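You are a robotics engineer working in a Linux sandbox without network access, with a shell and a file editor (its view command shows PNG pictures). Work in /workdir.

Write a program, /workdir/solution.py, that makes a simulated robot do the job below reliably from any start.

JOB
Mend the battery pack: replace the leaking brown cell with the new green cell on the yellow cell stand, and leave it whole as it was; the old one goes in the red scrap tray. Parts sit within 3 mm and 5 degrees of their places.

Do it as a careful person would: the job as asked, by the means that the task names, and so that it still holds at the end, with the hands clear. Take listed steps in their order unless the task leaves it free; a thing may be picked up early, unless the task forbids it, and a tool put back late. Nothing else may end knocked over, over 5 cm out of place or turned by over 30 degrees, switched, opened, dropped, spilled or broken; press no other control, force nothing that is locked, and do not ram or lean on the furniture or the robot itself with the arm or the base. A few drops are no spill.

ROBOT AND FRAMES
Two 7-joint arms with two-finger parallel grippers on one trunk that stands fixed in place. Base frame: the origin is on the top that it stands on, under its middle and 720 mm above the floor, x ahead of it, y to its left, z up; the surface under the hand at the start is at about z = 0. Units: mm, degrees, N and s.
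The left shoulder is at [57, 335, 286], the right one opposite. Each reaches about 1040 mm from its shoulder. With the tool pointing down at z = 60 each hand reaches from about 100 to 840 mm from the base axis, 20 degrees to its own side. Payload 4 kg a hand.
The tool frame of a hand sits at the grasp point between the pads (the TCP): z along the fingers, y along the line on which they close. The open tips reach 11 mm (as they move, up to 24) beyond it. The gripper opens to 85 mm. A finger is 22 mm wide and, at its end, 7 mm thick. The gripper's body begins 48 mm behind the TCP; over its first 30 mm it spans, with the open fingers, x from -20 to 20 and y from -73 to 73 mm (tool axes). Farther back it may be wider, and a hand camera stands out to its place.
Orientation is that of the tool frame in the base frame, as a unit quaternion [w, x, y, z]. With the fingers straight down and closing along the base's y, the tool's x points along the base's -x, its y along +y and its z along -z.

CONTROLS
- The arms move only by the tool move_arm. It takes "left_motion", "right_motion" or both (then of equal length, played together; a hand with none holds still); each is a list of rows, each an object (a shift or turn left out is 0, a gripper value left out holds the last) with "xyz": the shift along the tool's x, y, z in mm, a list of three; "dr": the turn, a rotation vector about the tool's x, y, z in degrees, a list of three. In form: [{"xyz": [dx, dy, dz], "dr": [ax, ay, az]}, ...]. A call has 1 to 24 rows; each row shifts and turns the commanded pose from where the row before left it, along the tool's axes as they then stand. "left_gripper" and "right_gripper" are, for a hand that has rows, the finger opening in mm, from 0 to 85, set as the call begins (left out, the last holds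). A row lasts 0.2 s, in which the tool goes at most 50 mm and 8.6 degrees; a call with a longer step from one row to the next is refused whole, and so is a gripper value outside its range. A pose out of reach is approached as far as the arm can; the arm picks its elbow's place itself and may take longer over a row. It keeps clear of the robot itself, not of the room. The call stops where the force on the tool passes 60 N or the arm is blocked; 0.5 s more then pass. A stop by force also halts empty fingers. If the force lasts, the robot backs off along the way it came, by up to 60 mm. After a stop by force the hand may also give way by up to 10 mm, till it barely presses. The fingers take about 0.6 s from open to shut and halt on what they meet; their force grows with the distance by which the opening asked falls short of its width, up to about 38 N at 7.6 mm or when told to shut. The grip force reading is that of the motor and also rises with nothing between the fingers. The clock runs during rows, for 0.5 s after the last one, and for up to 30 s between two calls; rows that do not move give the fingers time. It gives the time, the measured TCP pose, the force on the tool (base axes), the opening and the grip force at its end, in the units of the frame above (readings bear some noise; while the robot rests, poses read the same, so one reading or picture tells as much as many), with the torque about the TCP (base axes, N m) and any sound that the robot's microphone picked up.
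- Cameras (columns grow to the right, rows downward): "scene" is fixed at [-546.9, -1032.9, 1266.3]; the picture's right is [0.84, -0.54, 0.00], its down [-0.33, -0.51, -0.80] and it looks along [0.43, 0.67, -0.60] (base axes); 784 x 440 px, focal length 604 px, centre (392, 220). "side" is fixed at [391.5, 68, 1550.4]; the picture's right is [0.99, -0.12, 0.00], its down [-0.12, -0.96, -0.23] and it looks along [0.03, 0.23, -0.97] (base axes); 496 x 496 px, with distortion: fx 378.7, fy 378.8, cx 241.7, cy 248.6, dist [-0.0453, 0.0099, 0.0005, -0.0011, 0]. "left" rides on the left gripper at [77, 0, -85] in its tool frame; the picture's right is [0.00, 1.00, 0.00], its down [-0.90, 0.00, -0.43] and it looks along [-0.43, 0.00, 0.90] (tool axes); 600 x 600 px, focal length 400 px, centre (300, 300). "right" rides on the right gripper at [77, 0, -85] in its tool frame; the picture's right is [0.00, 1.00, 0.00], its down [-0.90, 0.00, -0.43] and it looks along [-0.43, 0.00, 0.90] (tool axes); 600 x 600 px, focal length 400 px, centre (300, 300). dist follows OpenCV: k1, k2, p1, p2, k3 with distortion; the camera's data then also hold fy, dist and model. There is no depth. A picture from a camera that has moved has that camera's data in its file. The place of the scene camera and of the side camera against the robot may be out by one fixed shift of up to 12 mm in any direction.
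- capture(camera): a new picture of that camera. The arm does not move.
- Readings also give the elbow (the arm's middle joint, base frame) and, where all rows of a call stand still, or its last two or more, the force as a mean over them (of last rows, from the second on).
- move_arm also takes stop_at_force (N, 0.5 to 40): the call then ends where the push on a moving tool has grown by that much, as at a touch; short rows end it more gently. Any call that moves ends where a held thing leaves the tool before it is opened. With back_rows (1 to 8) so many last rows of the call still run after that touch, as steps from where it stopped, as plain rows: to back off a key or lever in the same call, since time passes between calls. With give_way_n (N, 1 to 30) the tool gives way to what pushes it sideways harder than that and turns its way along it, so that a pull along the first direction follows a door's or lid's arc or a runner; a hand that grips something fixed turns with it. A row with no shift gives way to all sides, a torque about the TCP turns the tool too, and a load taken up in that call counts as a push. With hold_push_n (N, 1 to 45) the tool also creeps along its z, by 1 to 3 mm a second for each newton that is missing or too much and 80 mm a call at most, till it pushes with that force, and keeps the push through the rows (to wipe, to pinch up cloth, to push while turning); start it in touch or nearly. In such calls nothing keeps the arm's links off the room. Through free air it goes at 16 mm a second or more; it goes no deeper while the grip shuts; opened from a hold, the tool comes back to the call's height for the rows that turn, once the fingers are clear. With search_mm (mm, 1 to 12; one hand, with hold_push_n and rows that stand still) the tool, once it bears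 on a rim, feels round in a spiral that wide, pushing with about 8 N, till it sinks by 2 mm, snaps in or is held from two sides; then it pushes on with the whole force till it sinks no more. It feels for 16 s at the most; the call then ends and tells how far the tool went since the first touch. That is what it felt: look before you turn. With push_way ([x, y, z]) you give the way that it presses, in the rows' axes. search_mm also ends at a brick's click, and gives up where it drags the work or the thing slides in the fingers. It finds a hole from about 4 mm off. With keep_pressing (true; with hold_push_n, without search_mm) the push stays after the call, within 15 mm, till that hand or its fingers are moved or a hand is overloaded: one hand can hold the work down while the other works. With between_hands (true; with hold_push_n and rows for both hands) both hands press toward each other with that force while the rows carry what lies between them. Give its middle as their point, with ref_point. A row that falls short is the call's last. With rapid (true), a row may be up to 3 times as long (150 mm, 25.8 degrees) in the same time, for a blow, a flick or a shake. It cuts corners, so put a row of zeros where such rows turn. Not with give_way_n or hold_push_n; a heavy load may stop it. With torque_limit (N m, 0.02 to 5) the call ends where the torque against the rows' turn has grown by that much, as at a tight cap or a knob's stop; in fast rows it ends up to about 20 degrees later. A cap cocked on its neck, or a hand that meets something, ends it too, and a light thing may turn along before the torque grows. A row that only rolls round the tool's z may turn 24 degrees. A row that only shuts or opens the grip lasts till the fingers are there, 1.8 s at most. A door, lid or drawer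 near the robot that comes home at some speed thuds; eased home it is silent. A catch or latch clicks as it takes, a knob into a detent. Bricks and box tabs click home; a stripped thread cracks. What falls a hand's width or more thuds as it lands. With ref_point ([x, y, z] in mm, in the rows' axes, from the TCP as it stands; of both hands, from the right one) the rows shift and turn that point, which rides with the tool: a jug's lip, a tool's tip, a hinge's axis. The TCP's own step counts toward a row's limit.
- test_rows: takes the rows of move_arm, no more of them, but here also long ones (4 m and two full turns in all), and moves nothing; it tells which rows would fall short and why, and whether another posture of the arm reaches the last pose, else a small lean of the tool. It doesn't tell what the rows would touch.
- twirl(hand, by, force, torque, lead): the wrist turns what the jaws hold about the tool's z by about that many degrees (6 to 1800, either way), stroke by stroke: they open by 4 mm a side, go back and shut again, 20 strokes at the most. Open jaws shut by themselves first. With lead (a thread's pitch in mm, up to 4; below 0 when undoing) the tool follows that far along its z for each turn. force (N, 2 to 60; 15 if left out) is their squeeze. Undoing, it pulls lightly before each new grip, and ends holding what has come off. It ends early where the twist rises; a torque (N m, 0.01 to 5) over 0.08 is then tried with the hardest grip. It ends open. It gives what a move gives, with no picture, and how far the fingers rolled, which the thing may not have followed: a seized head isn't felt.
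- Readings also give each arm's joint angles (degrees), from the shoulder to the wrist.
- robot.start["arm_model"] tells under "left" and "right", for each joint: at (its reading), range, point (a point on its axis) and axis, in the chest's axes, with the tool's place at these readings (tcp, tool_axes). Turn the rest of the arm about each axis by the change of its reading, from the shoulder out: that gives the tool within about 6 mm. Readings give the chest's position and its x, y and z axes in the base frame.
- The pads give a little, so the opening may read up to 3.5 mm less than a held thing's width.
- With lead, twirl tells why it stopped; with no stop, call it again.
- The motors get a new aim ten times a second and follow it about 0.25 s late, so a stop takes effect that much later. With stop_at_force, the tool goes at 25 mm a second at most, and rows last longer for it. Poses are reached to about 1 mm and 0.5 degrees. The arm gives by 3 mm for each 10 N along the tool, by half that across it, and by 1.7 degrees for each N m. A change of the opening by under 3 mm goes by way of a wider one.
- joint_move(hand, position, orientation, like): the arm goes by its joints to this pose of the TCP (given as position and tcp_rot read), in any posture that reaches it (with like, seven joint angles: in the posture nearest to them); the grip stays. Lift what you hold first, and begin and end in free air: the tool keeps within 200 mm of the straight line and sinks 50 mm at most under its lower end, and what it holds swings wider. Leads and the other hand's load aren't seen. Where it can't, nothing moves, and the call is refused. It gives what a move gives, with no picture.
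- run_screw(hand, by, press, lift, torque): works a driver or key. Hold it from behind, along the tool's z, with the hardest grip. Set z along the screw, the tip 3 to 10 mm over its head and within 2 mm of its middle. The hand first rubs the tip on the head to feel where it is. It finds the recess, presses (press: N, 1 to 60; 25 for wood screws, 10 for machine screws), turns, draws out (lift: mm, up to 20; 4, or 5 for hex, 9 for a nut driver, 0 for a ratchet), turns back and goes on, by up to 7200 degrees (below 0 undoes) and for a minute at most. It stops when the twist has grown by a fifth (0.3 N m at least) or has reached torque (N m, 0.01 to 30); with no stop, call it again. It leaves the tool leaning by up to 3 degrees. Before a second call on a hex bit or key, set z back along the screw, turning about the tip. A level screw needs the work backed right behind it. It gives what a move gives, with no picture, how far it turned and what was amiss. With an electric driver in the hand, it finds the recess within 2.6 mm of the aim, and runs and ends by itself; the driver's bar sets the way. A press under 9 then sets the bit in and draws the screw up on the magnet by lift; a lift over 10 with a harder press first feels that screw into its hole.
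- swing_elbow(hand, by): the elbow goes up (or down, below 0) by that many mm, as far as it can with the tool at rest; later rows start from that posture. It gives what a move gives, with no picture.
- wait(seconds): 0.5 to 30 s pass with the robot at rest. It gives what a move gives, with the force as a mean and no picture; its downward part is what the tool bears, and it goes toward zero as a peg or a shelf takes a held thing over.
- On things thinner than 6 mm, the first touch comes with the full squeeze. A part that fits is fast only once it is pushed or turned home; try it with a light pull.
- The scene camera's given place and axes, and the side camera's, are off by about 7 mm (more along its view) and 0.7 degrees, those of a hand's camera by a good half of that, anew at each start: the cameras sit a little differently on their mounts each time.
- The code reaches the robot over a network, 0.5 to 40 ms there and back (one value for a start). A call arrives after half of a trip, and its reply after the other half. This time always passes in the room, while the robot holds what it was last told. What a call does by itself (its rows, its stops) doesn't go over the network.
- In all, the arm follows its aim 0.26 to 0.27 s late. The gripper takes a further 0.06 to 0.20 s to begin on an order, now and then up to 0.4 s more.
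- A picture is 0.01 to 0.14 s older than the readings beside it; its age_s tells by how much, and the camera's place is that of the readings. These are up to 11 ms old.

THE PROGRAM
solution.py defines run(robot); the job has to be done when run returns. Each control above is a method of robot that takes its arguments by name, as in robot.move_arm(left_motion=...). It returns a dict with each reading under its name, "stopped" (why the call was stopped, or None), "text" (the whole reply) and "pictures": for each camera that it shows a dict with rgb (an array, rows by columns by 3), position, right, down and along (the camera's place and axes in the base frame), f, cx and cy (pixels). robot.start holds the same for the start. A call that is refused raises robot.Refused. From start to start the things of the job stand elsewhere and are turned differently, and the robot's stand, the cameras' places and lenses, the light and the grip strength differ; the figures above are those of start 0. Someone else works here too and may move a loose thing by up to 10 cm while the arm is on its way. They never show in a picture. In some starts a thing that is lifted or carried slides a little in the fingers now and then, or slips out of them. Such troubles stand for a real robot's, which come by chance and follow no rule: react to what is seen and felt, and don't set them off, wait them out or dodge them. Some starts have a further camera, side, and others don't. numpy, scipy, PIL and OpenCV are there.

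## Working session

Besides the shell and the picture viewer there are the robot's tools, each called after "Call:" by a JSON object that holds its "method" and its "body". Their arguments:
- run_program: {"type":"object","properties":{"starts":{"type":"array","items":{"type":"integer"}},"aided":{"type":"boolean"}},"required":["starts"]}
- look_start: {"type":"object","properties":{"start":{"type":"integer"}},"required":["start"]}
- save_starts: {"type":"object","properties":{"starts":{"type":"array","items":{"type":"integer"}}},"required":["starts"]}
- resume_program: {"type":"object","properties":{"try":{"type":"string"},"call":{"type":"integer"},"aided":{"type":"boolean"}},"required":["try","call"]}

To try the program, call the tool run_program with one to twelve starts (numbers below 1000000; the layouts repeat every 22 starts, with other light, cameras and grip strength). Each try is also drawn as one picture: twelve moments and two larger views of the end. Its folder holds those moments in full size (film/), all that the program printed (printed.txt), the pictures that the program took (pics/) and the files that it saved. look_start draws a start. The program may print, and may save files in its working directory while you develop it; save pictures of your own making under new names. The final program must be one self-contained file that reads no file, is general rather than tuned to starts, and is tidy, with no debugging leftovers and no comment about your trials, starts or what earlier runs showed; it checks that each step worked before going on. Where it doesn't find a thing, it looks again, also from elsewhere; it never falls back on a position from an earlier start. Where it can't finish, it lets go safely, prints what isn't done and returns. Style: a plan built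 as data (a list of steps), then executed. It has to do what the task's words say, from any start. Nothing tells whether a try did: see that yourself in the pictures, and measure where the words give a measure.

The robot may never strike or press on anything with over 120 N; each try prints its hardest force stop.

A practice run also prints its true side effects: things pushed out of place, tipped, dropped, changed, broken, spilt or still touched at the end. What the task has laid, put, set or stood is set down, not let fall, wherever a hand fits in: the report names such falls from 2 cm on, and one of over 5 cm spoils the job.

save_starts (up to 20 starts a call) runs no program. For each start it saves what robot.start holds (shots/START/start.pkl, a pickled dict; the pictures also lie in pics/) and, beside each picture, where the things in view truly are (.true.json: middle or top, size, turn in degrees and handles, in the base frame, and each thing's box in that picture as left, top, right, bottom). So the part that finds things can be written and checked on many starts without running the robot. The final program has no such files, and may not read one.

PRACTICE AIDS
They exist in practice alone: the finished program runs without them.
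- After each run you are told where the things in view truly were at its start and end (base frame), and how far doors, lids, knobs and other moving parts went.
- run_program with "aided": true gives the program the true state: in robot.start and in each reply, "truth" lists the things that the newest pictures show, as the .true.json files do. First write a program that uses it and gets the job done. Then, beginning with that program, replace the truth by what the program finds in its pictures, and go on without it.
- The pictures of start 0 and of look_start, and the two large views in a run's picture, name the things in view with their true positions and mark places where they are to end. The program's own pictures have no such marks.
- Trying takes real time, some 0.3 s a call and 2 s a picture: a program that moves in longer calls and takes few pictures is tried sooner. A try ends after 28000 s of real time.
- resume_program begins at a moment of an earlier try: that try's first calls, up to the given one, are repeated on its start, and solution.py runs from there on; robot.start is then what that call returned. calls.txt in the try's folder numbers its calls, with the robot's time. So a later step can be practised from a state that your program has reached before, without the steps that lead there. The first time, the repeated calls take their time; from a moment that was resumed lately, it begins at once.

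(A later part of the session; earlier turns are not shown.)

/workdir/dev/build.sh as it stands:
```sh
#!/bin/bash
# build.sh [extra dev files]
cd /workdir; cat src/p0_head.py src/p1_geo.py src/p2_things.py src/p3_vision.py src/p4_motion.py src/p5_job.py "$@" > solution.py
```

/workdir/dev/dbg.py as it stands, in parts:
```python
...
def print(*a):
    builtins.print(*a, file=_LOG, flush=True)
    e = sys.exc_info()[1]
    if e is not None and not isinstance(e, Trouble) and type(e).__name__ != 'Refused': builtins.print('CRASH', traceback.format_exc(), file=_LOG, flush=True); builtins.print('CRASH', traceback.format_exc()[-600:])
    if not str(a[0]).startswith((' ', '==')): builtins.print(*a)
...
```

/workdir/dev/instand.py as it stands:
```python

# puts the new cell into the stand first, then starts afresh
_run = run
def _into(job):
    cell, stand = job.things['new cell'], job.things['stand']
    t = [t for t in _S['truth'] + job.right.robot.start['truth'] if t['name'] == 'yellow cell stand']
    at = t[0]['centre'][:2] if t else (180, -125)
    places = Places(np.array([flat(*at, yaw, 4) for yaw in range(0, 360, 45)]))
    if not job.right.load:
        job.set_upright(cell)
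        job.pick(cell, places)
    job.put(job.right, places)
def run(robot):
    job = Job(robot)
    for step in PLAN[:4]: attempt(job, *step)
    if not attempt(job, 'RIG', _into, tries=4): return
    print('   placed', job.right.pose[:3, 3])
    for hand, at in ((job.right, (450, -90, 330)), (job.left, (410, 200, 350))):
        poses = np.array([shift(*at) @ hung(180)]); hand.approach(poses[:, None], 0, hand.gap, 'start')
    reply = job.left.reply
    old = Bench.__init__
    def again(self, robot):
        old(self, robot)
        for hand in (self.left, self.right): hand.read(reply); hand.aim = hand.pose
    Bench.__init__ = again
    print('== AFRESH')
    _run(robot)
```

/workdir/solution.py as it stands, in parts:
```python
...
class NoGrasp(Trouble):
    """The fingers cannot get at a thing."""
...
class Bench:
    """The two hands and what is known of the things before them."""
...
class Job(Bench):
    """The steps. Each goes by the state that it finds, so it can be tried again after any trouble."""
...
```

```bash
cd /workdir && cp solution.py dev/old/solution_057.py && cp -r src dev/old/src12 && cat > dev/hemmed.py <<'E'

# forces the last resort: the pack is drawn out, with the cover on (even starts by hash) or off
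import random
_H = dict(mode=None, done=False)
_init3 = Bench.__init__
def init3(self, robot):
    _H['mode'] = random.Random(str(robot.start['left_position'])).choice(('on', 'board', 'old cell'))
    print('  hemmed', _H['mode']); _init3(self, robot)
Bench.__init__ = init3
_po = Job.plan_opening
def po(self):
    if _H['mode'] == 'on' and not self.pack_drawn: raise NoGrasp('RIG: the hands cannot both get at the pack')
    return _po(self)
Job.plan_opening = po
_pg = Job.plan_grasp
def pg(self, thing, *a):
    if _H['mode'] == thing.name and thing.fitted and not self.pack_drawn: raise NoGrasp('RIG: no grasp')
    return _pg(self, thing, *a)
Job.plan_grasp = pg
E
dev/build.sh dev/dbg.py dev/hemmed.py; sed -n 1,420p src/p4_motion.py
```

```text
# ---------------------------------------------------------------- moving

SWINGS = np.array([-50, -30, -15, 0, 15, 30, 50])
STILL = [{'xyz': [0, 0, 0]}]
TOUCH = 3.5
BLOCKED = 1e4
BATCH = 200         # postures checked at once, to bound the memory
BENCH = np.array([(-85, -500), (750, 440)])
SCATTERS = [        # how high and how wide the postures of a roadmap are strewn, round by round
    (50, 30), (60, 90), (120, 50), (100, 150), (220, 80), (350, 100), (150, 120), (300, 200), (80, 40), (400, 150)]
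IN_FINGERS = np.array([5, 0.3, 5, 0.3, 6, 0.3])
SINKING = np.array([0.1, 0.02, 5, 0.02, 0.2, 0.02])
SINKS = [(0, -depth, 0) for depth in range(0, 21, 4)]       # x, z, tilt
SLIDES = [(0, 0, 0), (0, 7, 0), (0, 14, 0), (-7, 3, 0), (7, 3, 0), (0, 3, -9), (0, 3, 9), (0, 8, -25), (0, 8, 25)]


def nearest(solids, points):
    return functools.reduce(np.minimum, (solid(points) for solid in solids))


def above(pose, height):
    return shift(z=height) @ pose


def descents(poses, height):
    """Paths that come straight down to the poses."""
    return np.stack([above(poses, height), poses], 1)


def opening(width):
    return width + 14


def held_as(thing, hold):
    """A cell is round, so its frame is spun till its y lies along the tool's y; if held by its ends, along x."""
    across = hold[1 if abs(hold[1, 2]) < 0.7 else 0]
    return hold @ turn(z=np.degrees(np.arctan2(-across[0], across[1]))) if thing.is_cell else hold


def exposure(points):
    """How bad a fall from these points would be: from high up, or near the edges of the bench."""
    inside = np.minimum(points[..., :2] - BENCH[0], BENCH[1] - points[..., :2]).min(-1)
    return (points[..., 2] - 90).clip(0) / 25 + (170 - inside).clip(0) / 50


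class Roadmap:
    """Postures between a hand's present one and its goal. The legs between them are checked as they are needed."""

    def __init__(self, hand, goal):
        self.hand, self.nodes, self.prices = hand, np.array([hand.q, goal]), np.full((2, 2), np.nan)
        self.ends, self.end_rooms = self.places(self.nodes), hand.rooms(self.nodes)

    def places(self, q):
        return self.hand.arm.forward(q)[0][:, :3, 3]

    def tolls(self, q):
        """What a unit of way costs at these postures."""
        if not self.hand.load:
            return np.ones(len(q))
        return 1 + exposure(place(self.hand.arm.forward(q)[0] @ self.hand.hold, self.hand.load.points()).mean(1))

    def grow(self, height, spread, count=40):
        """Adds clear postures that are scattered over the direct way, up to that high above it."""
        hand, chance = self.hand, self.hand.chance
        shares = np.linspace(-0.3, 1.3, count)[:, None].clip(0, 1)
        q = self.nodes[0] + (self.nodes[1] - self.nodes[0]) * shares
        poses = hand.arm.forward(q)[0]
        poses[::2, :3, 3] = self.ends[0] + (self.ends[1] - self.ends[0]) * shares[::2]
        poses[:, :3, 3] += chance.uniform((-spread, -spread, 0), (spread, spread, height), (count, 3))
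        tilts = Rotation.from_rotvec(chance.normal(0, spread / 600, (count, 3)))
        poses[:, :3, :3] = tilts.as_matrix() @ poses[:, :3, :3]
        q, reached = hand.arm.follow(q + chance.normal(0, spread / 8, q.shape), poses, 8)
        self.nodes = np.vstack([self.nodes, q[reached & (hand.arm.room(q) > 3) & (hand.rooms(q) > 8).all(0)]])
        self.prices = np.pad(self.prices, (0, len(self.nodes) - len(self.prices)), constant_values=np.nan)

    def price(self, a, b, length):
        """The price of a leg. 20 mm of room are wanted all along; near the ends, what the ends have will do."""
        if self.hand.was_refused(a, b):
            return BLOCKED
        q = np.linspace(a, b, int(norm(a - b) / 2.5) + 3)
        away = norm(self.places(q)[:, None] - self.ends, axis=2)
        at_ends = self.end_rooms[:, None] - 1
        wanted = np.minimum(at_ends + away / 3, at_ends.clip(0) + away / 5).min(2).clip(None, 20)
        lack = (wanted - self.hand.rooms(q)).clip(0)
        return BLOCKED if (lack > wanted.clip(0) * 0.7 + 1).any() else 1 + length * self.tolls(q).mean() + lack.max()

    def lengths(self, nodes):
        places = self.places(nodes)
        return np.abs(nodes[:, None] - nodes).max(2) / 20 + norm(places[:, None] - places, axis=2) / 100

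    def cheapest(self, among, neighbours=8):
        """The price and the stops of the best way over these nodes, each leg leading to one of the nearest."""
        nodes, pairs = self.nodes[among], np.ix_(among, among)
        lengths, tolls, prices = self.lengths(nodes), self.tolls(nodes), self.prices[pairs]
        near = lengths.argsort(1).argsort(1) <= neighbours
        hopes = np.where(near | near.T, 1 + lengths * (tolls[:, None] + tolls) / 2, BLOCKED)
        while True:
            totals, before = dijkstra(np.where(np.isnan(prices), hopes, prices), indices=0, return_predecessors=True)
            path = [1]
            while path[0] != 0:
                path.insert(0, before[path[0]])
            unchecked = [(a, b) for a, b in zip(path, path[1:]) if np.isnan(prices[a, b])]
            if not unchecked or totals[1] >= BLOCKED:
                self.prices[pairs] = prices
                return totals[1], among[path]
            for a, b in unchecked:
                prices[a, b] = prices[b, a] = self.price(nodes[a], nodes[b], lengths[a, b])

    def route(self):
        """Postures by way of which the arm gets to the goal, or None. The longer it seeks, the less choosy it gets."""
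        least = 3 + self.lengths(self.nodes)[0, 1] * self.tolls(self.nodes).mean()
        best = self.cheapest(np.arange(2))
        for count, (height, spread) in enumerate(SCATTERS):
            if best[0] < least * (1.1 + 0.15 * count):
                break
            self.grow(height, spread)
            stops = self.cheapest(np.arange(len(self.nodes)))[1]
            best = min(best, self.cheapest(np.r_[0, 1, stops[1:-1]], len(stops)), key=lambda way: way[0])
        return self.nodes[best[1][1:]] if best[0] < BLOCKED else None


class Hand:
    """One arm with its gripper and its camera."""

    def __init__(self, robot, side, obstacles):
        self.robot, self.side, self.obstacles = robot, side, obstacles
        self.arm = Arm(robot.start, side)
        self.other = None
        self.load, self.hold = None, None       # the thing in the fingers, and its pose in the tool frame
        self.width = 0.0                        # of the load between the fingers
        self.attitude = UPRIGHT                 # how the load was turned when it was taken
        self.sure_hold = True                   # till the load fails to go where it should
        self.goal, self.shunned = None, []      # the posture last made for, and those that led to trouble
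        self.refused = []
        self.chance = np.random.default_rng(0)
        self.read(robot.start)
        self.aim = self.pose
        self.picture = robot.start['pictures'][side]
        self.mount, self.calibrated = mount_of(self.picture, self.pose), False

    def read(self, reply):
        w, x, y, z = reply[self.side + '_tcp_rot']
        self.pose = shift(*reply[self.side + '_position'])
        self.pose[:3, :3] = Rotation.from_quat([x, y, z, w]).as_matrix()
        self.q = np.array(reply[self.side + '_joint angles'])
        self.gap = reply[self.side + '_finger_gap']
        self.force = np.array(reply.get(self.side + '_mean force', reply[self.side + '_ft_force']))
        self.reply = reply

    def look(self):
        """Takes a picture. A load is measured in it, as it may have slid in the fingers, and then masked."""
        picture = self.robot.capture(camera=self.side)['pictures'][self.side]
        view = View(picture, self.pose, self.mount, self.gap, self.calibrated)
        if self.load:
            if self.calibrated:
                self.measure_hold(view)
            view.hide(self.load, self.pose @ self.hold)
        return view

    def measure_hold(self, view):
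        """Takes on a new hold where the picture shows the load clearly elsewhere: sunk, as is usual, or else swung."""
        def best(slides, looks, frame, slack, **options):
            poses = [frame @ shift(x, 0, z) @ turn(y=tilt) @ inv(frame) @ believed for x, z, tilt in slides]
            return max((fit([view], patches, pose, frame, slack, **options) for pose in poses for patches in looks),
                       key=lambda match: match.merit)

        thing, believed = self.load, self.pose @ self.hold
        steady = best([(0, 0, 0)], thing.looks, self.pose, IN_FINGERS / 20, reaches=(4, 3))
        sunk = best(SINKS, thing.looks, frame_at(self.pose[:3, 3], self.pose[:3, 1]), SINKING, reaches=(8, 4, 3))
        swung = best(SLIDES, [thing.patches], self.pose, IN_FINGERS)
        share, doubt = (0.45, 1.6) if thing.is_cell else (0.7, 1.25)
        for match, least in ((sunk, 1.1 * steady.merit), (swung, doubt * max(steady.merit, sunk.merit))):
            pixels = view.project(place(match.pose, thing.ends)) - view.project(place(believed, thing.ends))
            if match.share > share and match.count > 30 and match.merit > least and norm(pixels, axis=1).max() > 3.5:
                self.hold = held_as(thing, inv(self.pose) @ match.pose)

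    def has_slid(self):
        """Looks whether the load has slid far in the fingers."""
        hold = self.hold
        self.look()
        return self.load.offset(hold, self.hold) > 4

    # ---- planning

    def body(self):
        """The arm as an obstacle to the other one."""
        points = self.arm.forward(self.q[None])[1][0]
        centres, radii = self.arm.spheres(self.q[None], self.gap)
        solids = [rod(points[1], points[3], 56), rod(points[3], points[5], 50), balls(centres[0, 14:], radii[14:])]
        return solids + ([box(self.pose @ self.hold, *block) for block in self.load.blocks] if self.load else [])

    def clearance(self, q, gap, loaded, alone=False):
        """For each posture, the room left to the table, to the things on it and to the robot itself."""
        if len(q) > BATCH:
            return np.hstack([self.clearance(part, gap, loaded, alone) for part in np.array_split(q, 2)])
        centres, radii = self.arm.spheres(q, gap)
        if loaded and self.load:
            points = place(self.arm.forward(q)[0] @ self.hold, self.load.points(25))
            centres, radii = np.hstack([centres, points]), np.r_[radii, np.ones(points.shape[1])]
        things = np.minimum(nearest(self.obstacles(), centres), centres[..., 2] + 1e3 * (radii < 13)) - radii
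        arms = nearest([self.other.arm.column] + ([] if alone else self.other.body()), centres)
        arms[:, 8:] = np.minimum(arms[:, 8:], self.arm.column(centres[:, 8:]))
        body = np.minimum(arms - radii.clip(0, 30) / 2, nearest(TRUNK, centres) - (radii - 15).clip(0, 15)) - radii
        return (centres[..., 2] - radii).min(1), things.min(1), body.min(1)

    def options(self, paths, costs, gap, alone=False):
        """Rates the tool paths (n x k poses) with each swing of the elbow.

        Gives the score, the number of the path and the first posture of those that work, the best first.
        """
        paths = np.asarray(paths)
        spheres = hand_spheres(gap)
        centres = place(paths, spheres[:, :3])
        clear = np.minimum(nearest(self.obstacles(), centres), centres[..., 2] + 1) > spheres[:, 3]
        leans = np.degrees(np.arccos((-paths[:, 0, 2, 2]).clip(-1, 1)))
        number = np.repeat(np.flatnonzero(clear.all((1, 2)) & (leans < 66) & (costs < np.inf)), len(SWINGS))
        swing = np.resize(SWINGS, len(number))
        scores = -(costs + leans ** 2 / 300)[number] - np.abs(swing) / 12
        if not len(number):
            return scores, number, np.zeros((0, 7))
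        first = q = self.arm.postures(paths[number, 0], swing)[0]
        worst = np.full((3, len(q)), np.inf)
        for stage in range(paths.shape[1]):
            q, reached = self.arm.follow(q, paths[number, stage], 4)
            room = self.arm.room(q)
            able = reached & (room > 3)
            if able.any():
                _, things, body = self.clearance(q[able], gap, stage == 0, alone)
                worst[:, able] = np.minimum(worst[:, able], [things, body, room[able]])
            able &= (worst > 0).all(0)
            q, first, number, scores, worst = q[able], first[able], number[able], scores[able], worst[:, able]
            if not len(q):
                break
        scores = scores + worst[0].clip(0, 15) + worst[1].clip(0, 25) + worst[2].clip(0, 20)
        for posture in self.shunned:
            distances = norm(paths[number, 0, :3, 3] - self.arm.forward(posture[None])[0][:, :3, 3], axis=1)
            scores -= (25 - norm(first - posture, axis=1) / 2).clip(0) + (20 - distances / 5).clip(0)
        order = np.argsort(-scores)
        return scores[order], number[order], first[order]

    def ease(self, paths, gap):
        """For each path, its best score with the other arm out of the way."""
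        scores, numbers, _ = self.options(paths, 0, gap, alone=True)
        ease = np.full(len(paths), -np.inf)
        np.maximum.at(ease, numbers, scores)
        return ease

    def best(self, paths, costs, gap):
        """The score, the number and the first posture of the best path; near ones are preferred."""
        scores, numbers, postures = self.options(paths, costs, gap)
        if not len(scores):
            return -np.inf, None, None
        scores = scores - norm(postures - self.q, axis=1) / 25
        return scores.max(), numbers[scores.argmax()], postures[scores.argmax()]

    def rooms(self, q):
        return np.array(self.clearance(q, self.gap, True))

    # ---- doing

    def balk(self, why):
        self.aim = self.pose
        return Trouble(f'the {self.side} arm {why}')

    def note(self, reply):
        """Takes in the reply to a move, and sees that the load is still there."""
        self.read(reply)
        if self.reply['stopped']:
            self.aim = self.pose
        if self.load and (self.gap < self.width - 5 or 'left the tool' in (reply['stopped'] or '')):
            name = self.load.name
            self.release()      # the fingers may still pinch an edge of it
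            raise self.balk(f'has lost the {name}')

    def arrived(self, goal):
        distance, angle = apart(self.pose, goal)
        if self.reply['stopped'] or distance > 5 or angle > 3:
            raise self.balk(f'stopped {distance:.0f} mm short')

    def was_refused(self, a, b):
        """Whether the way from one posture to another leads by a posture to which the arm would not go."""
        q = np.linspace(a, b, 30)[3:]
        return any(norm(q - posture, axis=1).min() < 10 for posture in self.refused)

    def hop(self, q):
        """Goes by the joints to a posture nearby. Tells whether the arm would."""
        pose = self.arm.forward(q[None])[0][0]
        x, y, z, w = Rotation.from_matrix(pose[:3, :3]).as_quat().tolist()
        try:
            self.note(self.robot.joint_move(hand=self.side, position=pose[:3, 3].tolist(), orientation=[w, x, y, z],
                                            like=q.tolist()))
        except self.robot.Refused:
            self.refused.append(q)
            return False
        self.arrived(pose)
        self.aim = shift(*(pose - self.pose)[:3, 3]) @ self.pose
        return True

    def travel(self, goal):
        """Goes through free air to the posture, in hops short enough to stay on the planned route."""
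        self.goal, self.refused = goal, []
        while len(self.refused) < 4:
            stops = Roadmap(self, goal).route()
            if stops is None:
                break
            hops = [np.linspace(a, b, int(np.max(np.abs(b - a) / ([40] * 6 + [120]))) + 2)[1:]
                    for a, b in zip([self.q, *stops], stops)]
            if all(self.hop(q) for q in np.vstack(hops)):
                return
        raise NoWay(f'the {self.side} arm finds no clear way')

    def approach(self, paths, costs, gap, what):
        """Travels to the beginning of the best of these paths, and tells which it is."""
        _, number, posture = self.best(paths, costs, gap)
        if number is None:
            raise NoWay(f'the {self.side} hand cannot reach {what}')
        self.travel(posture)
        return number

    def look_at(self, points, poses, costs):
        """Takes a picture from that one of the poses which shows the points best."""
        camera = Camera(self.picture, np.eye(4), self.mount, self.gap)
        if self.load:
            camera.hide(self.load, self.hold)
        shown = camera.read(camera.free, camera.project(place(inv(poses), points))).mean(1)
        self.approach(poses[:, None], costs + 100 * (1 - shown), self.gap, 'a place to look from')
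        return self.look()

    def rows(self, rows, **options):
        try:
            self.note(self.robot.move_arm(**{self.side + '_motion': rows}, **options))
        except self.robot.Refused as refusal:
            raise self.balk(f'refuses: {refusal}') from refusal

    def straight(self, goal, step, **options):
        """Moves the tool along a straight line, so many mm a row. Tells whether it was stopped."""
        distance, angle = apart(self.aim, goal)
        count = int(max(distance / step, angle / 3)) + 1
        way, twist = (inv(self.aim) @ goal)[:3, 3] / count, turn_of(inv(self.aim) @ goal) / count
        rows = [{'xyz': (way @ turn(*twist * row)[:3, :3]).tolist(), 'dr': twist.tolist()} for row in range(count)]
        for first in range(0, count, 24):
            self.rows(rows[first:first + 24], **options)
            if self.reply['stopped']:
                return True
        self.aim = goal
        return False

    def line(self, goal, step=10):
        self.straight(goal, step)
        self.arrived(goal)

    def feel(self, goal, step=2, force=TOUCH):
        """Moves towards the goal till the tool touches something. Tells whether it did."""
        touched = self.straight(goal, step, stop_at_force=force)
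        if not touched:
            self.arrived(goal)
        return touched

    def back_off(self, height):
        """Goes straight up towards that height, as far as the rest of the robot leaves room."""
        poses = np.array([above(self.pose, lift) for lift in np.arange(0, max(height - self.pose[2, 3], 1), 10)])
        q, reached = self.arm.follow([self.q] * len(poses), poses)
        room = self.rooms(q)[2]
        steps = np.cumprod(reached & (room > min(room[0], 10) - 3)).sum()
        if steps > 1:
            self.aim = self.pose
            self.straight(poses[steps - 1], 4, stop_at_force=15)
            self.aim = self.pose

    def weight(self):
        """What the tool bears, as a mean."""
        self.rows(STILL * 5)
        return -self.force[2]

    def bearing(self):
        """Presses lightly on what the load has met, and tells from the torque above which point that is."""
        self.straight(above(self.aim, -1.5), 1)
        push = max(-self.weight(), 2)
        return self.pose[:3, 3] + np.cross((0, 0, 1000), self.reply[self.side + '_ft_torque']) / push

    def fingers(self, gap):
        self.rows(STILL, **{self.side + '_gripper': gap})

    def grasp(self, thing, pose, tool, width):
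        """Feels its way to the tool pose and shuts the fingers on the thing, which is at that pose."""
        thing.misses += 1
        if self.feel(tool, 4, 5):
            if apart(self.pose, tool)[0] > 5:
                raise Trouble(f'the fingers met something on their way to the {thing.name}')
            self.line(above(self.aim, 2))
        self.fingers(0)
        gap = self.gap
        if abs(gap - width) > 3.5:
            self.fingers(opening(width))
            raise Trouble(f'the fingers shut to {gap:.0f} mm instead of on the {thing.name}')
        miss = inv(self.pose) @ tool
        centred = shift(miss[0, 3], 0, miss[2, 3]) @ turn(y=turn_of(miss)[1]) @ inv(tool) @ pose
        self.load, self.hold, self.width, self.sure_hold = thing, held_as(thing, centred), width, True
        self.attitude = turn(*turn_of(pose))
        thing.pose, thing.misses = None, 0

    def lift(self, height):
        """Lifts the load straight up. If it slides in the fingers, or jams, the hand sets it straight again."""
        start = self.aim @ self.hold
        for _ in range(4):
            jammed = self.feel(above(start, height) @ inv(self.hold), 4, 5)
            self.look()
            pose = self.pose @ self.hold
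            if jammed:
                self.line(above(start, (pose - start)[2, 3]) @ inv(self.hold), 1)
            elif self.load.offset(pose, above(start, height)) < 7:
                return
        raise Trouble(f'the {self.load.name} does not come free')

    def release(self):
        thing, self.load = self.load, None
        thing.last_pose = self.pose @ self.hold
        self.fingers(opening(self.width))
```

View /workdir/runs/057_start2331/film.png

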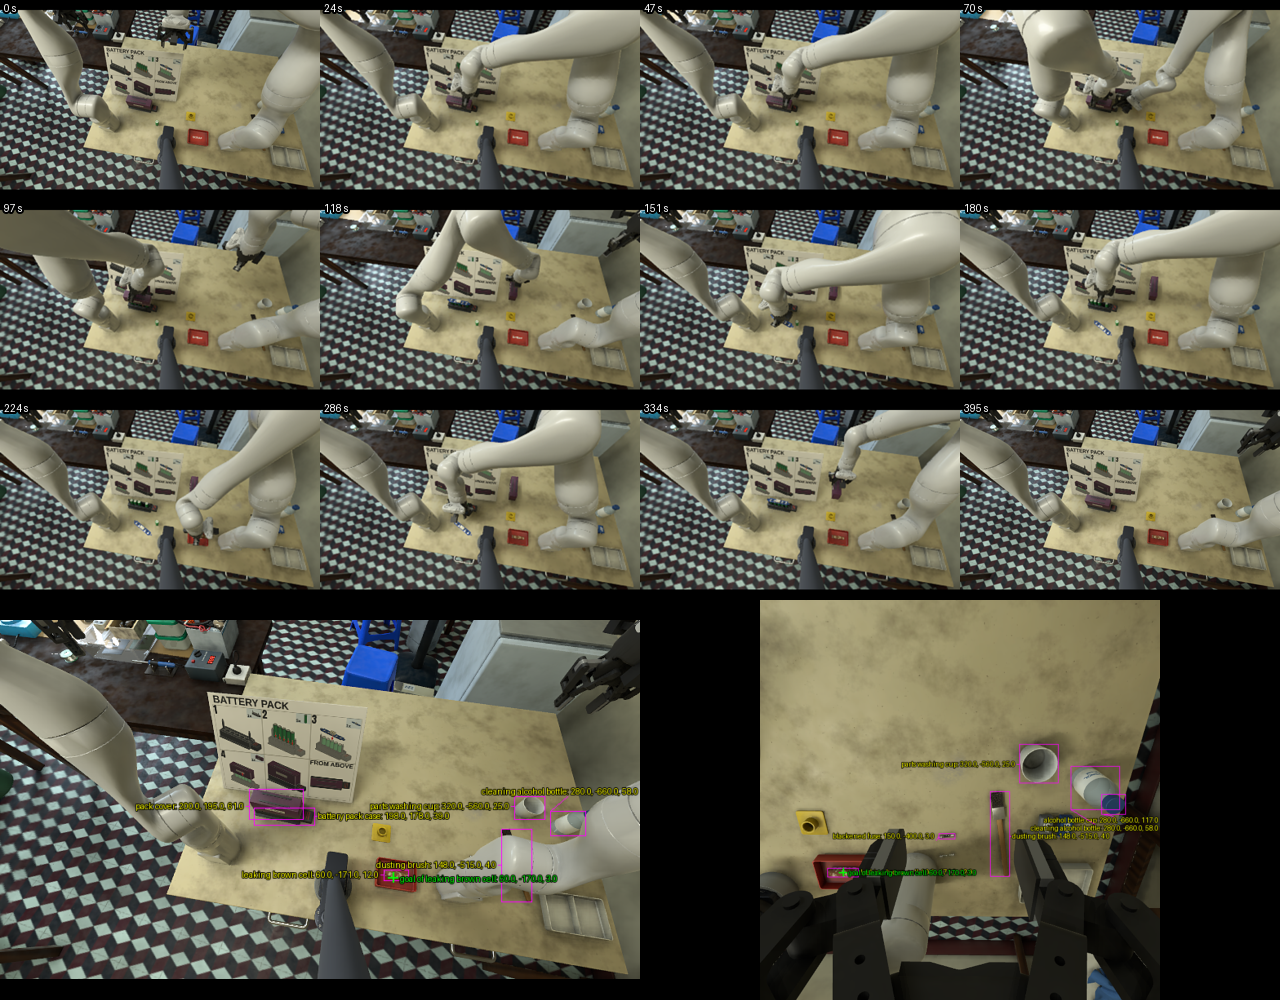

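Call:
{"method": "run_program", "body": {"starts": [2333,2334,2335,2336,2337,2338], "aided": true}}

```text
start 2333: the program ran to its end; ended at 386 s after 207 calls; force stops 0; side effects: none; picture: runs/058_start2333/film.png
truly, at the start (base frame, mm): battery pack case middle [126.0, 15.0, 39.0], turned -111.0 degrees; green cell middle [242.0, -5.0, 33.0], turned 158.0 degrees; pack cover middle [132.0, 31.0, 61.0], turned -111.0 degrees; red scrap tray top [60.0, -170.0, 3.0], turned -90.0 degrees; leaflet middle [396.0, 69.0, 133.0], turned -88.0 degrees
truly, at the end (base frame, mm): battery pack case middle [159.0, -3.0, 39.0], turned -112.0 degrees; green cell middle [157.0, -9.0, 37.0], turned -137.0 degrees; pack cover middle [166.0, 13.0, 61.0], turned -112.0 degrees; leaking brown cell middle [51.0, -184.0, 12.0], turned 139.0 degrees; red scrap tray top [60.0, -170.0, 3.0], turned -90.0 degrees; alcohol bottle cap middle [280.0, -660.0, 117.0], turned 90.0 degrees; parts washing cup middle [320.0, -560.0, 25.0], turned 90.0 degrees; cleaning alcohol bottle middle [280.0, -660.0, 58.0], turned 90.0 degrees; dusting brush middle [148.0, -515.0, 4.0], turned 10.0 degrees; blackened fuse middle [150.0, -400.0, 3.0], turned 100.0 degrees
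truly, parts that move: spares drawer slides from 0 (shut) to 280 (open) mm: 0 at the start, 0 to 0 on the way, 0 at the end
take the cover off: RIG: the hands cannot both get at the pack
The pack is mended.

start 2334: the program ran to its end; ended at 427 s after 228 calls; force stops 0; side effects: none; picture: runs/058_start2334/film.png
truly, at the start (base frame, mm): battery pack case middle [171.0, 113.0, 39.0], turned -45.0 degrees; green cell middle [285.0, -137.0, 9.0], turned -153.0 degrees; pack cover middle [159.0, 125.0, 61.0], turned -45.0 degrees; red scrap tray top [60.0, -170.0, 3.0], turned -90.0 degrees; leaflet middle [401.0, 191.0, 133.0], turned -95.0 degrees; yellow cell stand middle [233.0, -94.0, 10.0], turned -61.0 degrees; soldering station plug middle [774.0, 500.0, 20.0], turned 90.0 degrees; soldering station cord middle [818.0, 516.0, 38.0]; soldering station switch middle [764.0, 669.0, 47.0], slid to 0.0 (shut 0.0, open 8.0); soldering station middle [788.0, 635.0, 12.0], turned -180.0 degrees
truly, at the end (base frame, mm): battery pack case middle [205.0, 96.0, 39.0], turned -44.0 degrees; green cell middle [159.0, 140.0, 37.0], turned -44.0 degrees; green cell middle [176.0, 124.0, 37.0], turned -44.0 degrees; green cell middle [192.0, 108.0, 37.0], turned -44.0 degrees; green cell middle [209.0, 92.0, 37.0], turned 50.0 degrees; green cell middle [225.0, 76.0, 37.0], turned -44.0 degrees; blue contact board middle [192.0, 108.0, 76.0], turned -44.0 degrees; pack cover middle [192.0, 108.0, 61.0], turned -44.0 degrees; leaking brown cell middle [56.0, -191.0, 12.0], turned -39.0 degrees; red scrap tray top [60.0, -170.0, 3.0], turned -90.0 degrees; alcohol bottle cap middle [280.0, -660.0, 117.0], turned 90.0 degrees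; parts washing cup middle [320.0, -560.0, 25.0], turned 90.0 degrees; cleaning alcohol bottle middle [280.0, -660.0, 58.0], turned 90.0 degrees; dusting brush middle [148.0, -515.0, 4.0], turned 10.0 degrees; blackened fuse middle [150.0, -400.0, 3.0], turned 100.0 degrees
truly, parts that move: soldering station switch slides from 0 (shut) to 8 (open) mm: 0 at the start, 0 to 0 on the way, 0 at the end; spares drawer slides from 0 (shut) to 280 (open) mm: 0 at the start, 0 to 0 on the way, 0 at the end; tool drawer slides from 0 (shut) to 280 (open) mm: 0 at the start, 0 to 0 on the way, 0 at the end
take the cover off: RIG: the hands cannot both get at the pack
The pack is mended.

start 2335: the program ran to its end; ended at 355 s after 199 calls; force stops 0; side effects: none; picture: runs/058_start2335/film.png
truly, at the start (base frame, mm): battery pack case middle [175.0, 170.0, 39.0], turned -88.0 degrees; green cell middle [209.0, -7.0, 33.0], turned -6.0 degrees; pack cover middle [174.0, 187.0, 61.0], turned -88.0 degrees; red scrap tray top [60.0, -170.0, 3.0], turned -90.0 degrees; leaflet middle [401.0, 99.0, 133.0], turned -90.0 degrees; soldering station switch middle [764.0, 669.0, 47.0], slid to 0.0 (shut 0.0, open 8.0); soldering station plug middle [774.0, 500.0, 20.0], turned 90.0 degrees; yellow cell stand middle [180.0, -125.0, 10.0], turned -90.0 degrees; soldering station cord middle [818.0, 515.0, 38.0]; soldering station middle [788.0, 635.0, 12.0], turned 180.0 degrees; soldering heat dial middle [808.0, 667.0, 48.0], turned to 0.0 degrees (shut 0.0, open 120.0)
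truly, at the end (base frame, mm): battery pack case middle [206.0, 152.0, 39.0], turned -88.0 degrees; pack cover middle [205.0, 170.0, 61.0], turned -88.0 degrees; leaking brown cell middle [51.0, -184.0, 12.0], turned -39.0 degrees; red scrap tray top [60.0, -170.0, 3.0], turned -90.0 degrees; alcohol bottle cap middle [280.0, -660.0, 117.0], turned 90.0 degrees; parts washing cup middle [320.0, -560.0, 25.0], turned 90.0 degrees; cleaning alcohol bottle middle [280.0, -660.0, 58.0], turned 90.0 degrees; dusting brush middle [148.0, -515.0, 4.0], turned 10.0 degrees; blackened fuse middle [150.0, -400.0, 3.0], turned 100.0 degrees
truly, parts that move: soldering station switch slides from 0 (shut) to 8 (open) mm: 0 at the start, 0 to 0 on the way, 0 at the end; soldering heat dial turns from 0 (shut) to 120 (open) degrees: 0 at the start, 0 to 0 on the way, 0 at the end; spares drawer slides from 0 (shut) to 280 (open) mm: 0 at the start, 0 to 0 on the way, 0 at the end; tool drawer slides from 0 (shut) to 280 (open) mm: 0 at the start, 0 to 0 on the way, 0 at the end
put the leaking cell in the scrap tray: RIG: no grasp
The pack is mended.

start 2336: the program ran to its end; ended at 435 s after 211 calls; force stops 0; side effects: none; picture: runs/058_start2336/film.png
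truly, at the start (base frame, mm): battery pack case middle [116.0, 212.0, 39.0], turned -15.0 degrees; green cell middle [124.0, -107.0, 33.0], turned -178.0 degrees; pack cover middle [99.0, 217.0, 61.0], turned -15.0 degrees; red scrap tray top [129.0, 7.0, 3.0], turned 95.0 degrees; leaflet middle [383.0, 181.0, 133.0], turned -84.0 degrees; red scrap tray middle [129.0, 7.0, 12.0], turned 95.0 degrees; yellow cell stand middle [180.0, -125.0, 10.0], turned -90.0 degrees
truly, at the end (base frame, mm): battery pack case middle [122.0, 176.0, 39.0], turned -15.0 degrees; green cell middle [127.0, 174.0, 37.0], turned -97.0 degrees; pack cover middle [105.0, 180.0, 61.0], turned -15.0 degrees; leaking brown cell middle [120.0, 25.0, 12.0], turned 44.0 degrees; red scrap tray top [129.0, 7.0, 3.0], turned 95.0 degrees; parts washing cup middle [320.0, -560.0, 25.0], turned 90.0 degrees; dusting brush middle [148.0, -515.0, 4.0], turned 10.0 degrees; blackened fuse middle [150.0, -400.0, 3.0], turned 100.0 degrees
truly, parts that move: spares drawer slides from 0 (shut) to 280 (open) mm: 0 at the start, 0 to 0 on the way, 0 at the end
The pack is mended.

start 2337: the program ran to its end; ended at 371 s after 201 calls; force stops 0; side effects: none; picture: runs/058_start2337/film.png
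truly, at the start (base frame, mm): battery pack case middle [121.0, 44.0, 39.0], turned -88.0 degrees; green cell middle [153.0, -203.0, 33.0], turned -57.0 degrees; pack cover middle [121.0, 61.0, 61.0], turned -88.0 degrees; red scrap tray top [60.0, -170.0, 3.0], turned -90.0 degrees; leaflet middle [393.0, 188.0, 133.0], turned -78.0 degrees; yellow cell stand middle [180.0, -125.0, 10.0], turned -90.0 degrees
truly, at the end (base frame, mm): battery pack case middle [160.0, 44.0, 39.0], turned -88.0 degrees; green cell middle [160.0, 38.0, 37.0], turned 8.0 degrees; pack cover middle [160.0, 61.0, 61.0], turned -88.0 degrees; leaking brown cell middle [55.0, -192.0, 12.0], turned 141.0 degrees; red scrap tray top [60.0, -170.0, 3.0], turned -90.0 degrees; alcohol bottle cap middle [280.0, -660.0, 117.0], turned 90.0 degrees; parts washing cup middle [320.0, -560.0, 25.0], turned 90.0 degrees; cleaning alcohol bottle middle [280.0, -660.0, 58.0], turned 90.0 degrees; dusting brush middle [148.0, -515.0, 4.0], turned 10.0 degrees; blackened fuse middle [150.0, -400.0, 3.0], turned 100.0 degrees
truly, parts that move: spares drawer slides from 0 (shut) to 280 (open) mm: 0 at the start, 0 to 0 on the way, 0 at the end; tool drawer slides from 0 (shut) to 280 (open) mm: 0 at the start, 0 to 0 on the way, 0 at the end
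fit the cover: the cover has slid in the fingers
The pack is mended.

start 2338: the program ran to its end; ended at 407 s after 222 calls; force stops 0; side effects: none; picture: runs/058_start2338/film.png
truly, at the start (base frame, mm): battery pack case middle [111.0, 196.0, 39.0], turned -20.0 degrees; green cell middle [120.0, -105.0, 33.0], turned -9.0 degrees; pack cover middle [95.0, 202.0, 61.0], turned -20.0 degrees; red scrap tray top [168.0, 29.0, 3.0], turned 172.0 degrees; leaflet middle [408.0, 66.0, 133.0], turned -91.0 degrees; red scrap tray middle [168.0, 29.0, 12.0], turned 172.0 degrees; yellow cell stand middle [180.0, -125.0, 10.0], turned -90.0 degrees; soldering station switch middle [764.0, 669.0, 47.0], slid to 0.0 (shut 0.0, open 8.0); soldering station plug middle [774.0, 500.0, 20.0], turned 90.0 degrees; soldering station middle [788.0, 635.0, 12.0], turned -180.0 degrees; soldering heat dial middle [808.0, 667.0, 48.0], turned to 0.0 degrees (shut 0.0, open 120.0); soldering station cord middle [818.0, 516.0, 38.0]
truly, at the end (base frame, mm): battery pack case middle [94.0, 163.0, 39.0], turned -19.0 degrees; green cell middle [98.0, 161.0, 37.0], turned -53.0 degrees; pack cover middle [77.0, 169.0, 61.0], turned -19.0 degrees; leaking brown cell middle [151.0, 32.0, 12.0], turned -98.0 degrees; red scrap tray top [168.0, 29.0, 3.0], turned 172.0 degrees; alcohol bottle cap middle [280.0, -660.0, 117.0], turned 90.0 degrees; parts washing cup middle [320.0, -560.0, 25.0], turned 90.0 degrees; cleaning alcohol bottle middle [280.0, -660.0, 58.0], turned 90.0 degrees; dusting brush middle [148.0, -515.0, 4.0], turned 10.0 degrees; blackened fuse middle [150.0, -400.0, 3.0], turned 100.0 degrees
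truly, parts that move: soldering station switch slides from 0 (shut) to 8 (open) mm: 0 at the start, 0 to 0 on the way, 0 at the end; soldering heat dial turns from 0 (shut) to 120 (open) degrees: 0 at the start, 0 to 0 on the way, 0 at the end; spares drawer slides from 0 (shut) to 280 (open) mm: 0 at the start, 0 to 0 on the way, 0 at the end; tool drawer slides from 0 (shut) to 280 (open) mm: 0 at the start, 0 to 0 on the way, 0 at the end
The pack is mended.
```

```bash
cd /workdir && ls runs | tail -7 && for d in runs/058_*; do echo "$d: $(grep -h -E 'hemmed|TRUEPACK|CRASH|REFUSED' $d/log.txt | cut -c1-110 | tr '\n' ';')"; done; diff -r src dev/old/src12 && echo same; dev/build.sh dev/dbg.py dev/instand.py; tail -3 solution.py
```

```text
057_start2332
058_start2333
058_start2334
058_start2335
058_start2336
058_start2337
058_start2338
runs/058_start2333:   hemmed on;  #11 TRUEPACK moved [ 126.   15. -111.] [ 159.   -4. -111.];
runs/058_start2334:   hemmed on;  #11 TRUEPACK moved [171. 113. -45.] [204.  95. -45.];
runs/058_start2335:   hemmed old cell;  #18 TRUEPACK moved [174. 170. -88.] [207. 151. -89.];
runs/058_start2336:   hemmed board;  #14 TRUEPACK moved [116. 212. -15.] [116. 175. -15.];  #26 TRUEPACK moved [117. 175. -16.] [120. 174. -16.];
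runs/058_start2337:   hemmed board;  #14 TRUEPACK moved [121.  44. -88.] [159.  44. -88.];
runs/058_start2338:   hemmed board;  #14 TRUEPACK moved [111. 195. -19.] [ 94. 161. -19.];
same
    Bench.__init__ = again
    print('== AFRESH')
    _run(robot)
```

Call:
{"method": "run_program", "body": {"starts": [2339,2340,2341,2342,2343,2344], "aided": true}}

```text
start 2339: the program ran to its end; ended at 432 s after 237 calls; force stops 0; side effects: none; picture: runs/059_start2339/film.png
truly, at the start (base frame, mm): battery pack case middle [188.0, 126.0, 39.0], turned -97.0 degrees; green cell middle [202.0, -196.0, 33.0], turned -131.0 degrees; pack cover middle [190.0, 143.0, 61.0], turned -97.0 degrees; red scrap tray top [60.0, -170.0, 3.0], turned -90.0 degrees; leaflet middle [363.0, 210.0, 133.0], turned -86.0 degrees; yellow cell stand middle [180.0, -125.0, 10.0], turned -90.0 degrees; red scrap tray middle [60.0, -170.0, 12.0], turned -90.0 degrees
truly, at the end (base frame, mm): battery pack case middle [189.0, 125.0, 39.0], turned -97.0 degrees; green cell middle [189.0, 119.0, 37.0], turned -60.0 degrees; pack cover middle [191.0, 143.0, 61.0], turned -97.0 degrees; leaking brown cell middle [50.0, -184.0, 12.0], turned -38.0 degrees; red scrap tray top [59.0, -170.0, 3.0], turned -90.0 degrees; alcohol bottle cap middle [280.0, -660.0, 117.0], turned 90.0 degrees; parts washing cup middle [320.0, -560.0, 25.0], turned 90.0 degrees; cleaning alcohol bottle middle [280.0, -660.0, 58.0], turned 90.0 degrees; dusting brush middle [148.0, -515.0, 4.0], turned 10.0 degrees; blackened fuse middle [150.0, -400.0, 3.0], turned 100.0 degrees
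truly, parts that move: spares drawer slides from 0 (shut) to 280 (open) mm: 0 at the start, 0 to 0 on the way, 0 at the end; tool drawer slides from 0 (shut) to 280 (open) mm: 0 at the start, 0 to 0 on the way, 0 at the end
The pack is mended.

start 2340: the program ran to its end; ended at 476 s after 247 calls; force stops 0; side effects: none; picture: runs/059_start2340/film.png
truly, at the start (base frame, mm): battery pack case middle [144.0, 59.0, 39.0], turned -45.0 degrees; green cell middle [101.0, 212.0, 33.0], turned -91.0 degrees; pack cover middle [132.0, 72.0, 61.0], turned -45.0 degrees; red scrap tray top [60.0, -170.0, 3.0], turned -90.0 degrees; leaflet middle [406.0, 78.0, 133.0], turned -107.0 degrees; yellow cell stand middle [180.0, -125.0, 10.0], turned -90.0 degrees; soldering station plug middle [774.0, 500.0, 20.0], turned 90.0 degrees; soldering station cord middle [818.0, 516.0, 38.0]
truly, at the end (base frame, mm): battery pack case middle [144.0, 60.0, 39.0], turned -45.0 degrees; green cell middle [147.0, 56.0, 37.0], turned -28.0 degrees; pack cover middle [131.0, 72.0, 61.0], turned -45.0 degrees; leaking brown cell middle [51.0, -185.0, 12.0], turned -38.0 degrees; red scrap tray top [60.0, -170.0, 3.0], turned -90.0 degrees; alcohol bottle cap middle [280.0, -660.0, 117.0], turned 90.0 degrees; parts washing cup middle [320.0, -560.0, 25.0], turned 90.0 degrees; cleaning alcohol bottle middle [280.0, -660.0, 58.0], turned 90.0 degrees; dusting brush middle [148.0, -515.0, 4.0], turned 10.0 degrees; blackened fuse middle [150.0, -400.0, 3.0], turned 100.0 degrees
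truly, parts that move: spares drawer slides from 0 (shut) to 280 (open) mm: 0 at the start, 0 to 0 on the way, 0 at the end; tool drawer slides from 0 (shut) to 280 (open) mm: 0 at the start, 0 to 0 on the way, 0 at the end
The pack is mended.

start 2341: the program ran to its end; ended at 441 s after 232 calls; force stops 0; side effects: none; picture: runs/059_start2341/film.png
truly, at the start (base frame, mm): battery pack case middle [166.0, 158.0, 39.0], turned -40.0 degrees; green cell middle [217.0, -28.0, 33.0], turned -65.0 degrees; pack cover middle [152.0, 170.0, 61.0], turned -40.0 degrees; red scrap tray top [60.0, -170.0, 3.0], turned -90.0 degrees; leaflet middle [383.0, 78.0, 133.0], turned -87.0 degrees; yellow cell stand middle [180.0, -125.0, 10.0], turned -90.0 degrees
truly, at the end (base frame, mm): battery pack case middle [166.0, 159.0, 39.0], turned -40.0 degrees; green cell middle [117.0, 199.0, 37.0], turned -40.0 degrees; green cell middle [135.0, 185.0, 37.0], turned -40.0 degrees; green cell middle [153.0, 170.0, 37.0], turned -40.0 degrees; green cell middle [170.0, 155.0, 37.0], turned 135.0 degrees; green cell middle [188.0, 140.0, 37.0], turned -40.0 degrees; blue contact board middle [153.0, 169.0, 76.0], turned -40.0 degrees; pack cover middle [153.0, 170.0, 61.0], turned -40.0 degrees; leaking brown cell middle [51.0, -184.0, 12.0], turned -39.0 degrees; red scrap tray top [60.0, -170.0, 3.0], turned -90.0 degrees; parts washing cup middle [320.0, -560.0, 25.0], turned 90.0 degrees; cleaning alcohol bottle middle [280.0, -660.0, 58.0], turned 90.0 degrees; dusting brush middle [148.0, -515.0, 4.0], turned 10.0 degrees
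truly, parts that move: spares drawer slides from 0 (shut) to 280 (open) mm: 0 at the start, 0 to 0 on the way, 0 at the end; tool drawer slides from 0 (shut) to 280 (open) mm: 0 at the start, 0 to 0 on the way, 0 at the end
The pack is mended.

start 2342: the program ran to its end; ended at 559 s after 280 calls; force stops 0; side effects: none; picture: runs/059_start2342/film.png
truly, at the start (base frame, mm): battery pack case middle [115.0, 178.0, 39.0], turned -128.0 degrees; green cell middle [193.0, 14.0, 33.0], turned 151.0 degrees; pack cover middle [126.0, 192.0, 61.0], turned -128.0 degrees; red scrap tray top [60.0, -170.0, 3.0], turned -90.0 degrees; leaflet middle [359.0, 84.0, 133.0], turned -94.0 degrees; yellow cell stand middle [180.0, -125.0, 10.0], turned -90.0 degrees; soldering station switch middle [764.0, 669.0, 47.0], slid to 0.0 (shut 0.0, open 8.0); soldering station plug middle [774.0, 500.0, 20.0], turned 90.0 degrees; soldering station middle [788.0, 635.0, 12.0], turned 180.0 degrees
truly, at the end (base frame, mm): battery pack case middle [115.0, 179.0, 39.0], turned -127.0 degrees; green cell middle [112.0, 175.0, 37.0], turned -18.0 degrees; pack cover middle [126.0, 193.0, 61.0], turned -127.0 degrees; leaking brown cell middle [49.0, -182.0, 12.0], turned 142.0 degrees; red scrap tray top [59.0, -171.0, 3.0], turned -90.0 degrees; alcohol bottle cap middle [280.0, -660.0, 117.0], turned 90.0 degrees; parts washing cup middle [320.0, -560.0, 25.0], turned 90.0 degrees; cleaning alcohol bottle middle [280.0, -660.0, 58.0], turned 90.0 degrees; dusting brush middle [148.0, -515.0, 4.0], turned 10.0 degrees; blackened fuse middle [150.0, -400.0, 3.0], turned 100.0 degrees
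truly, parts that move: soldering station switch slides from 0 (shut) to 8 (open) mm: 0 at the start, 0 to 0 on the way, 0 at the end; spares drawer slides from 0 (shut) to 280 (open) mm: 0 at the start, 0 to 0 on the way, 0 at the end
take the cover off: the right arm finds no clear way
The pack is mended.

start 2343: the program ran to its end; ended at 422 s after 236 calls; force stops 0; side effects: none; picture: runs/059_start2343/film.png
truly, at the start (base frame, mm): battery pack case middle [198.0, 41.0, 39.0], turned -99.0 degrees; green cell middle [100.0, 148.0, 33.0], turned 27.0 degrees; pack cover middle [201.0, 58.0, 61.0], turned -99.0 degrees; red scrap tray top [60.0, -170.0, 3.0], turned -90.0 degrees; leaflet middle [391.0, 116.0, 133.0], turned -80.0 degrees; yellow cell stand middle [180.0, -125.0, 10.0], turned -90.0 degrees; red scrap tray middle [60.0, -170.0, 12.0], turned -90.0 degrees
truly, at the end (base frame, mm): battery pack case middle [196.0, 38.0, 39.0], turned -98.0 degrees; green cell middle [195.0, 33.0, 37.0], turned 56.0 degrees; pack cover middle [198.0, 56.0, 61.0], turned -98.0 degrees; leaking brown cell middle [50.0, -184.0, 12.0], turned -38.0 degrees; red scrap tray top [60.0, -170.0, 3.0], turned -90.0 degrees; alcohol bottle cap middle [280.0, -660.0, 117.0], turned 90.0 degrees; parts washing cup middle [320.0, -560.0, 25.0], turned 90.0 degrees; cleaning alcohol bottle middle [280.0, -660.0, 58.0], turned 90.0 degrees; dusting brush middle [148.0, -515.0, 4.0], turned 10.0 degrees; blackened fuse middle [150.0, -400.0, 3.0], turned 100.0 degrees
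truly, parts that move: spares drawer slides from 0 (shut) to 280 (open) mm: 0 at the start, 0 to 0 on the way, 0 at the end; tool drawer slides from 0 (shut) to 280 (open) mm: 0 at the start, 0 to 0 on the way, 0 at the end
The pack is mended.

start 2344: the program ran to its end; ended at 517 s after 281 calls; force stops 0; side effects: none; picture: runs/059_start2344/film.png
truly, at the start (base frame, mm): battery pack case middle [150.0, 110.0, 39.0], turned -73.0 degrees; green cell middle [103.0, -68.0, 9.0], turned -108.0 degrees; pack cover middle [145.0, 127.0, 61.0], turned -73.0 degrees; red scrap tray top [60.0, -170.0, 3.0], turned -90.0 degrees; leaflet middle [325.0, 128.0, 133.0], turned -91.0 degrees; yellow cell stand middle [157.0, -112.0, 10.0], turned -111.0 degrees; soldering station plug middle [774.0, 500.0, 20.0], turned 90.0 degrees; soldering station cord middle [818.0, 516.0, 38.0]
truly, at the end (base frame, mm): battery pack case middle [151.0, 110.0, 39.0], turned -73.0 degrees; green cell middle [153.0, 104.0, 37.0], turned -88.0 degrees; pack cover middle [146.0, 126.0, 61.0], turned -72.0 degrees; leaking brown cell middle [54.0, -191.0, 12.0], turned -41.0 degrees; red scrap tray top [60.0, -170.0, 3.0], turned -90.0 degrees; alcohol bottle cap middle [280.0, -660.0, 117.0], turned 90.0 degrees; parts washing cup middle [320.0, -560.0, 25.0], turned 90.0 degrees; cleaning alcohol bottle middle [280.0, -660.0, 58.0], turned 90.0 degrees; dusting brush middle [148.0, -515.0, 4.0], turned 10.0 degrees; blackened fuse middle [150.0, -400.0, 3.0], turned 100.0 degrees
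truly, parts that move: spares drawer slides from 0 (shut) to 280 (open) mm: 0 at the start, 0 to 0 on the way, 0 at the end; tool drawer slides from 0 (shut) to 280 (open) mm: 0 at the start, 0 to 0 on the way, 0 at the end
The pack is mended.
```

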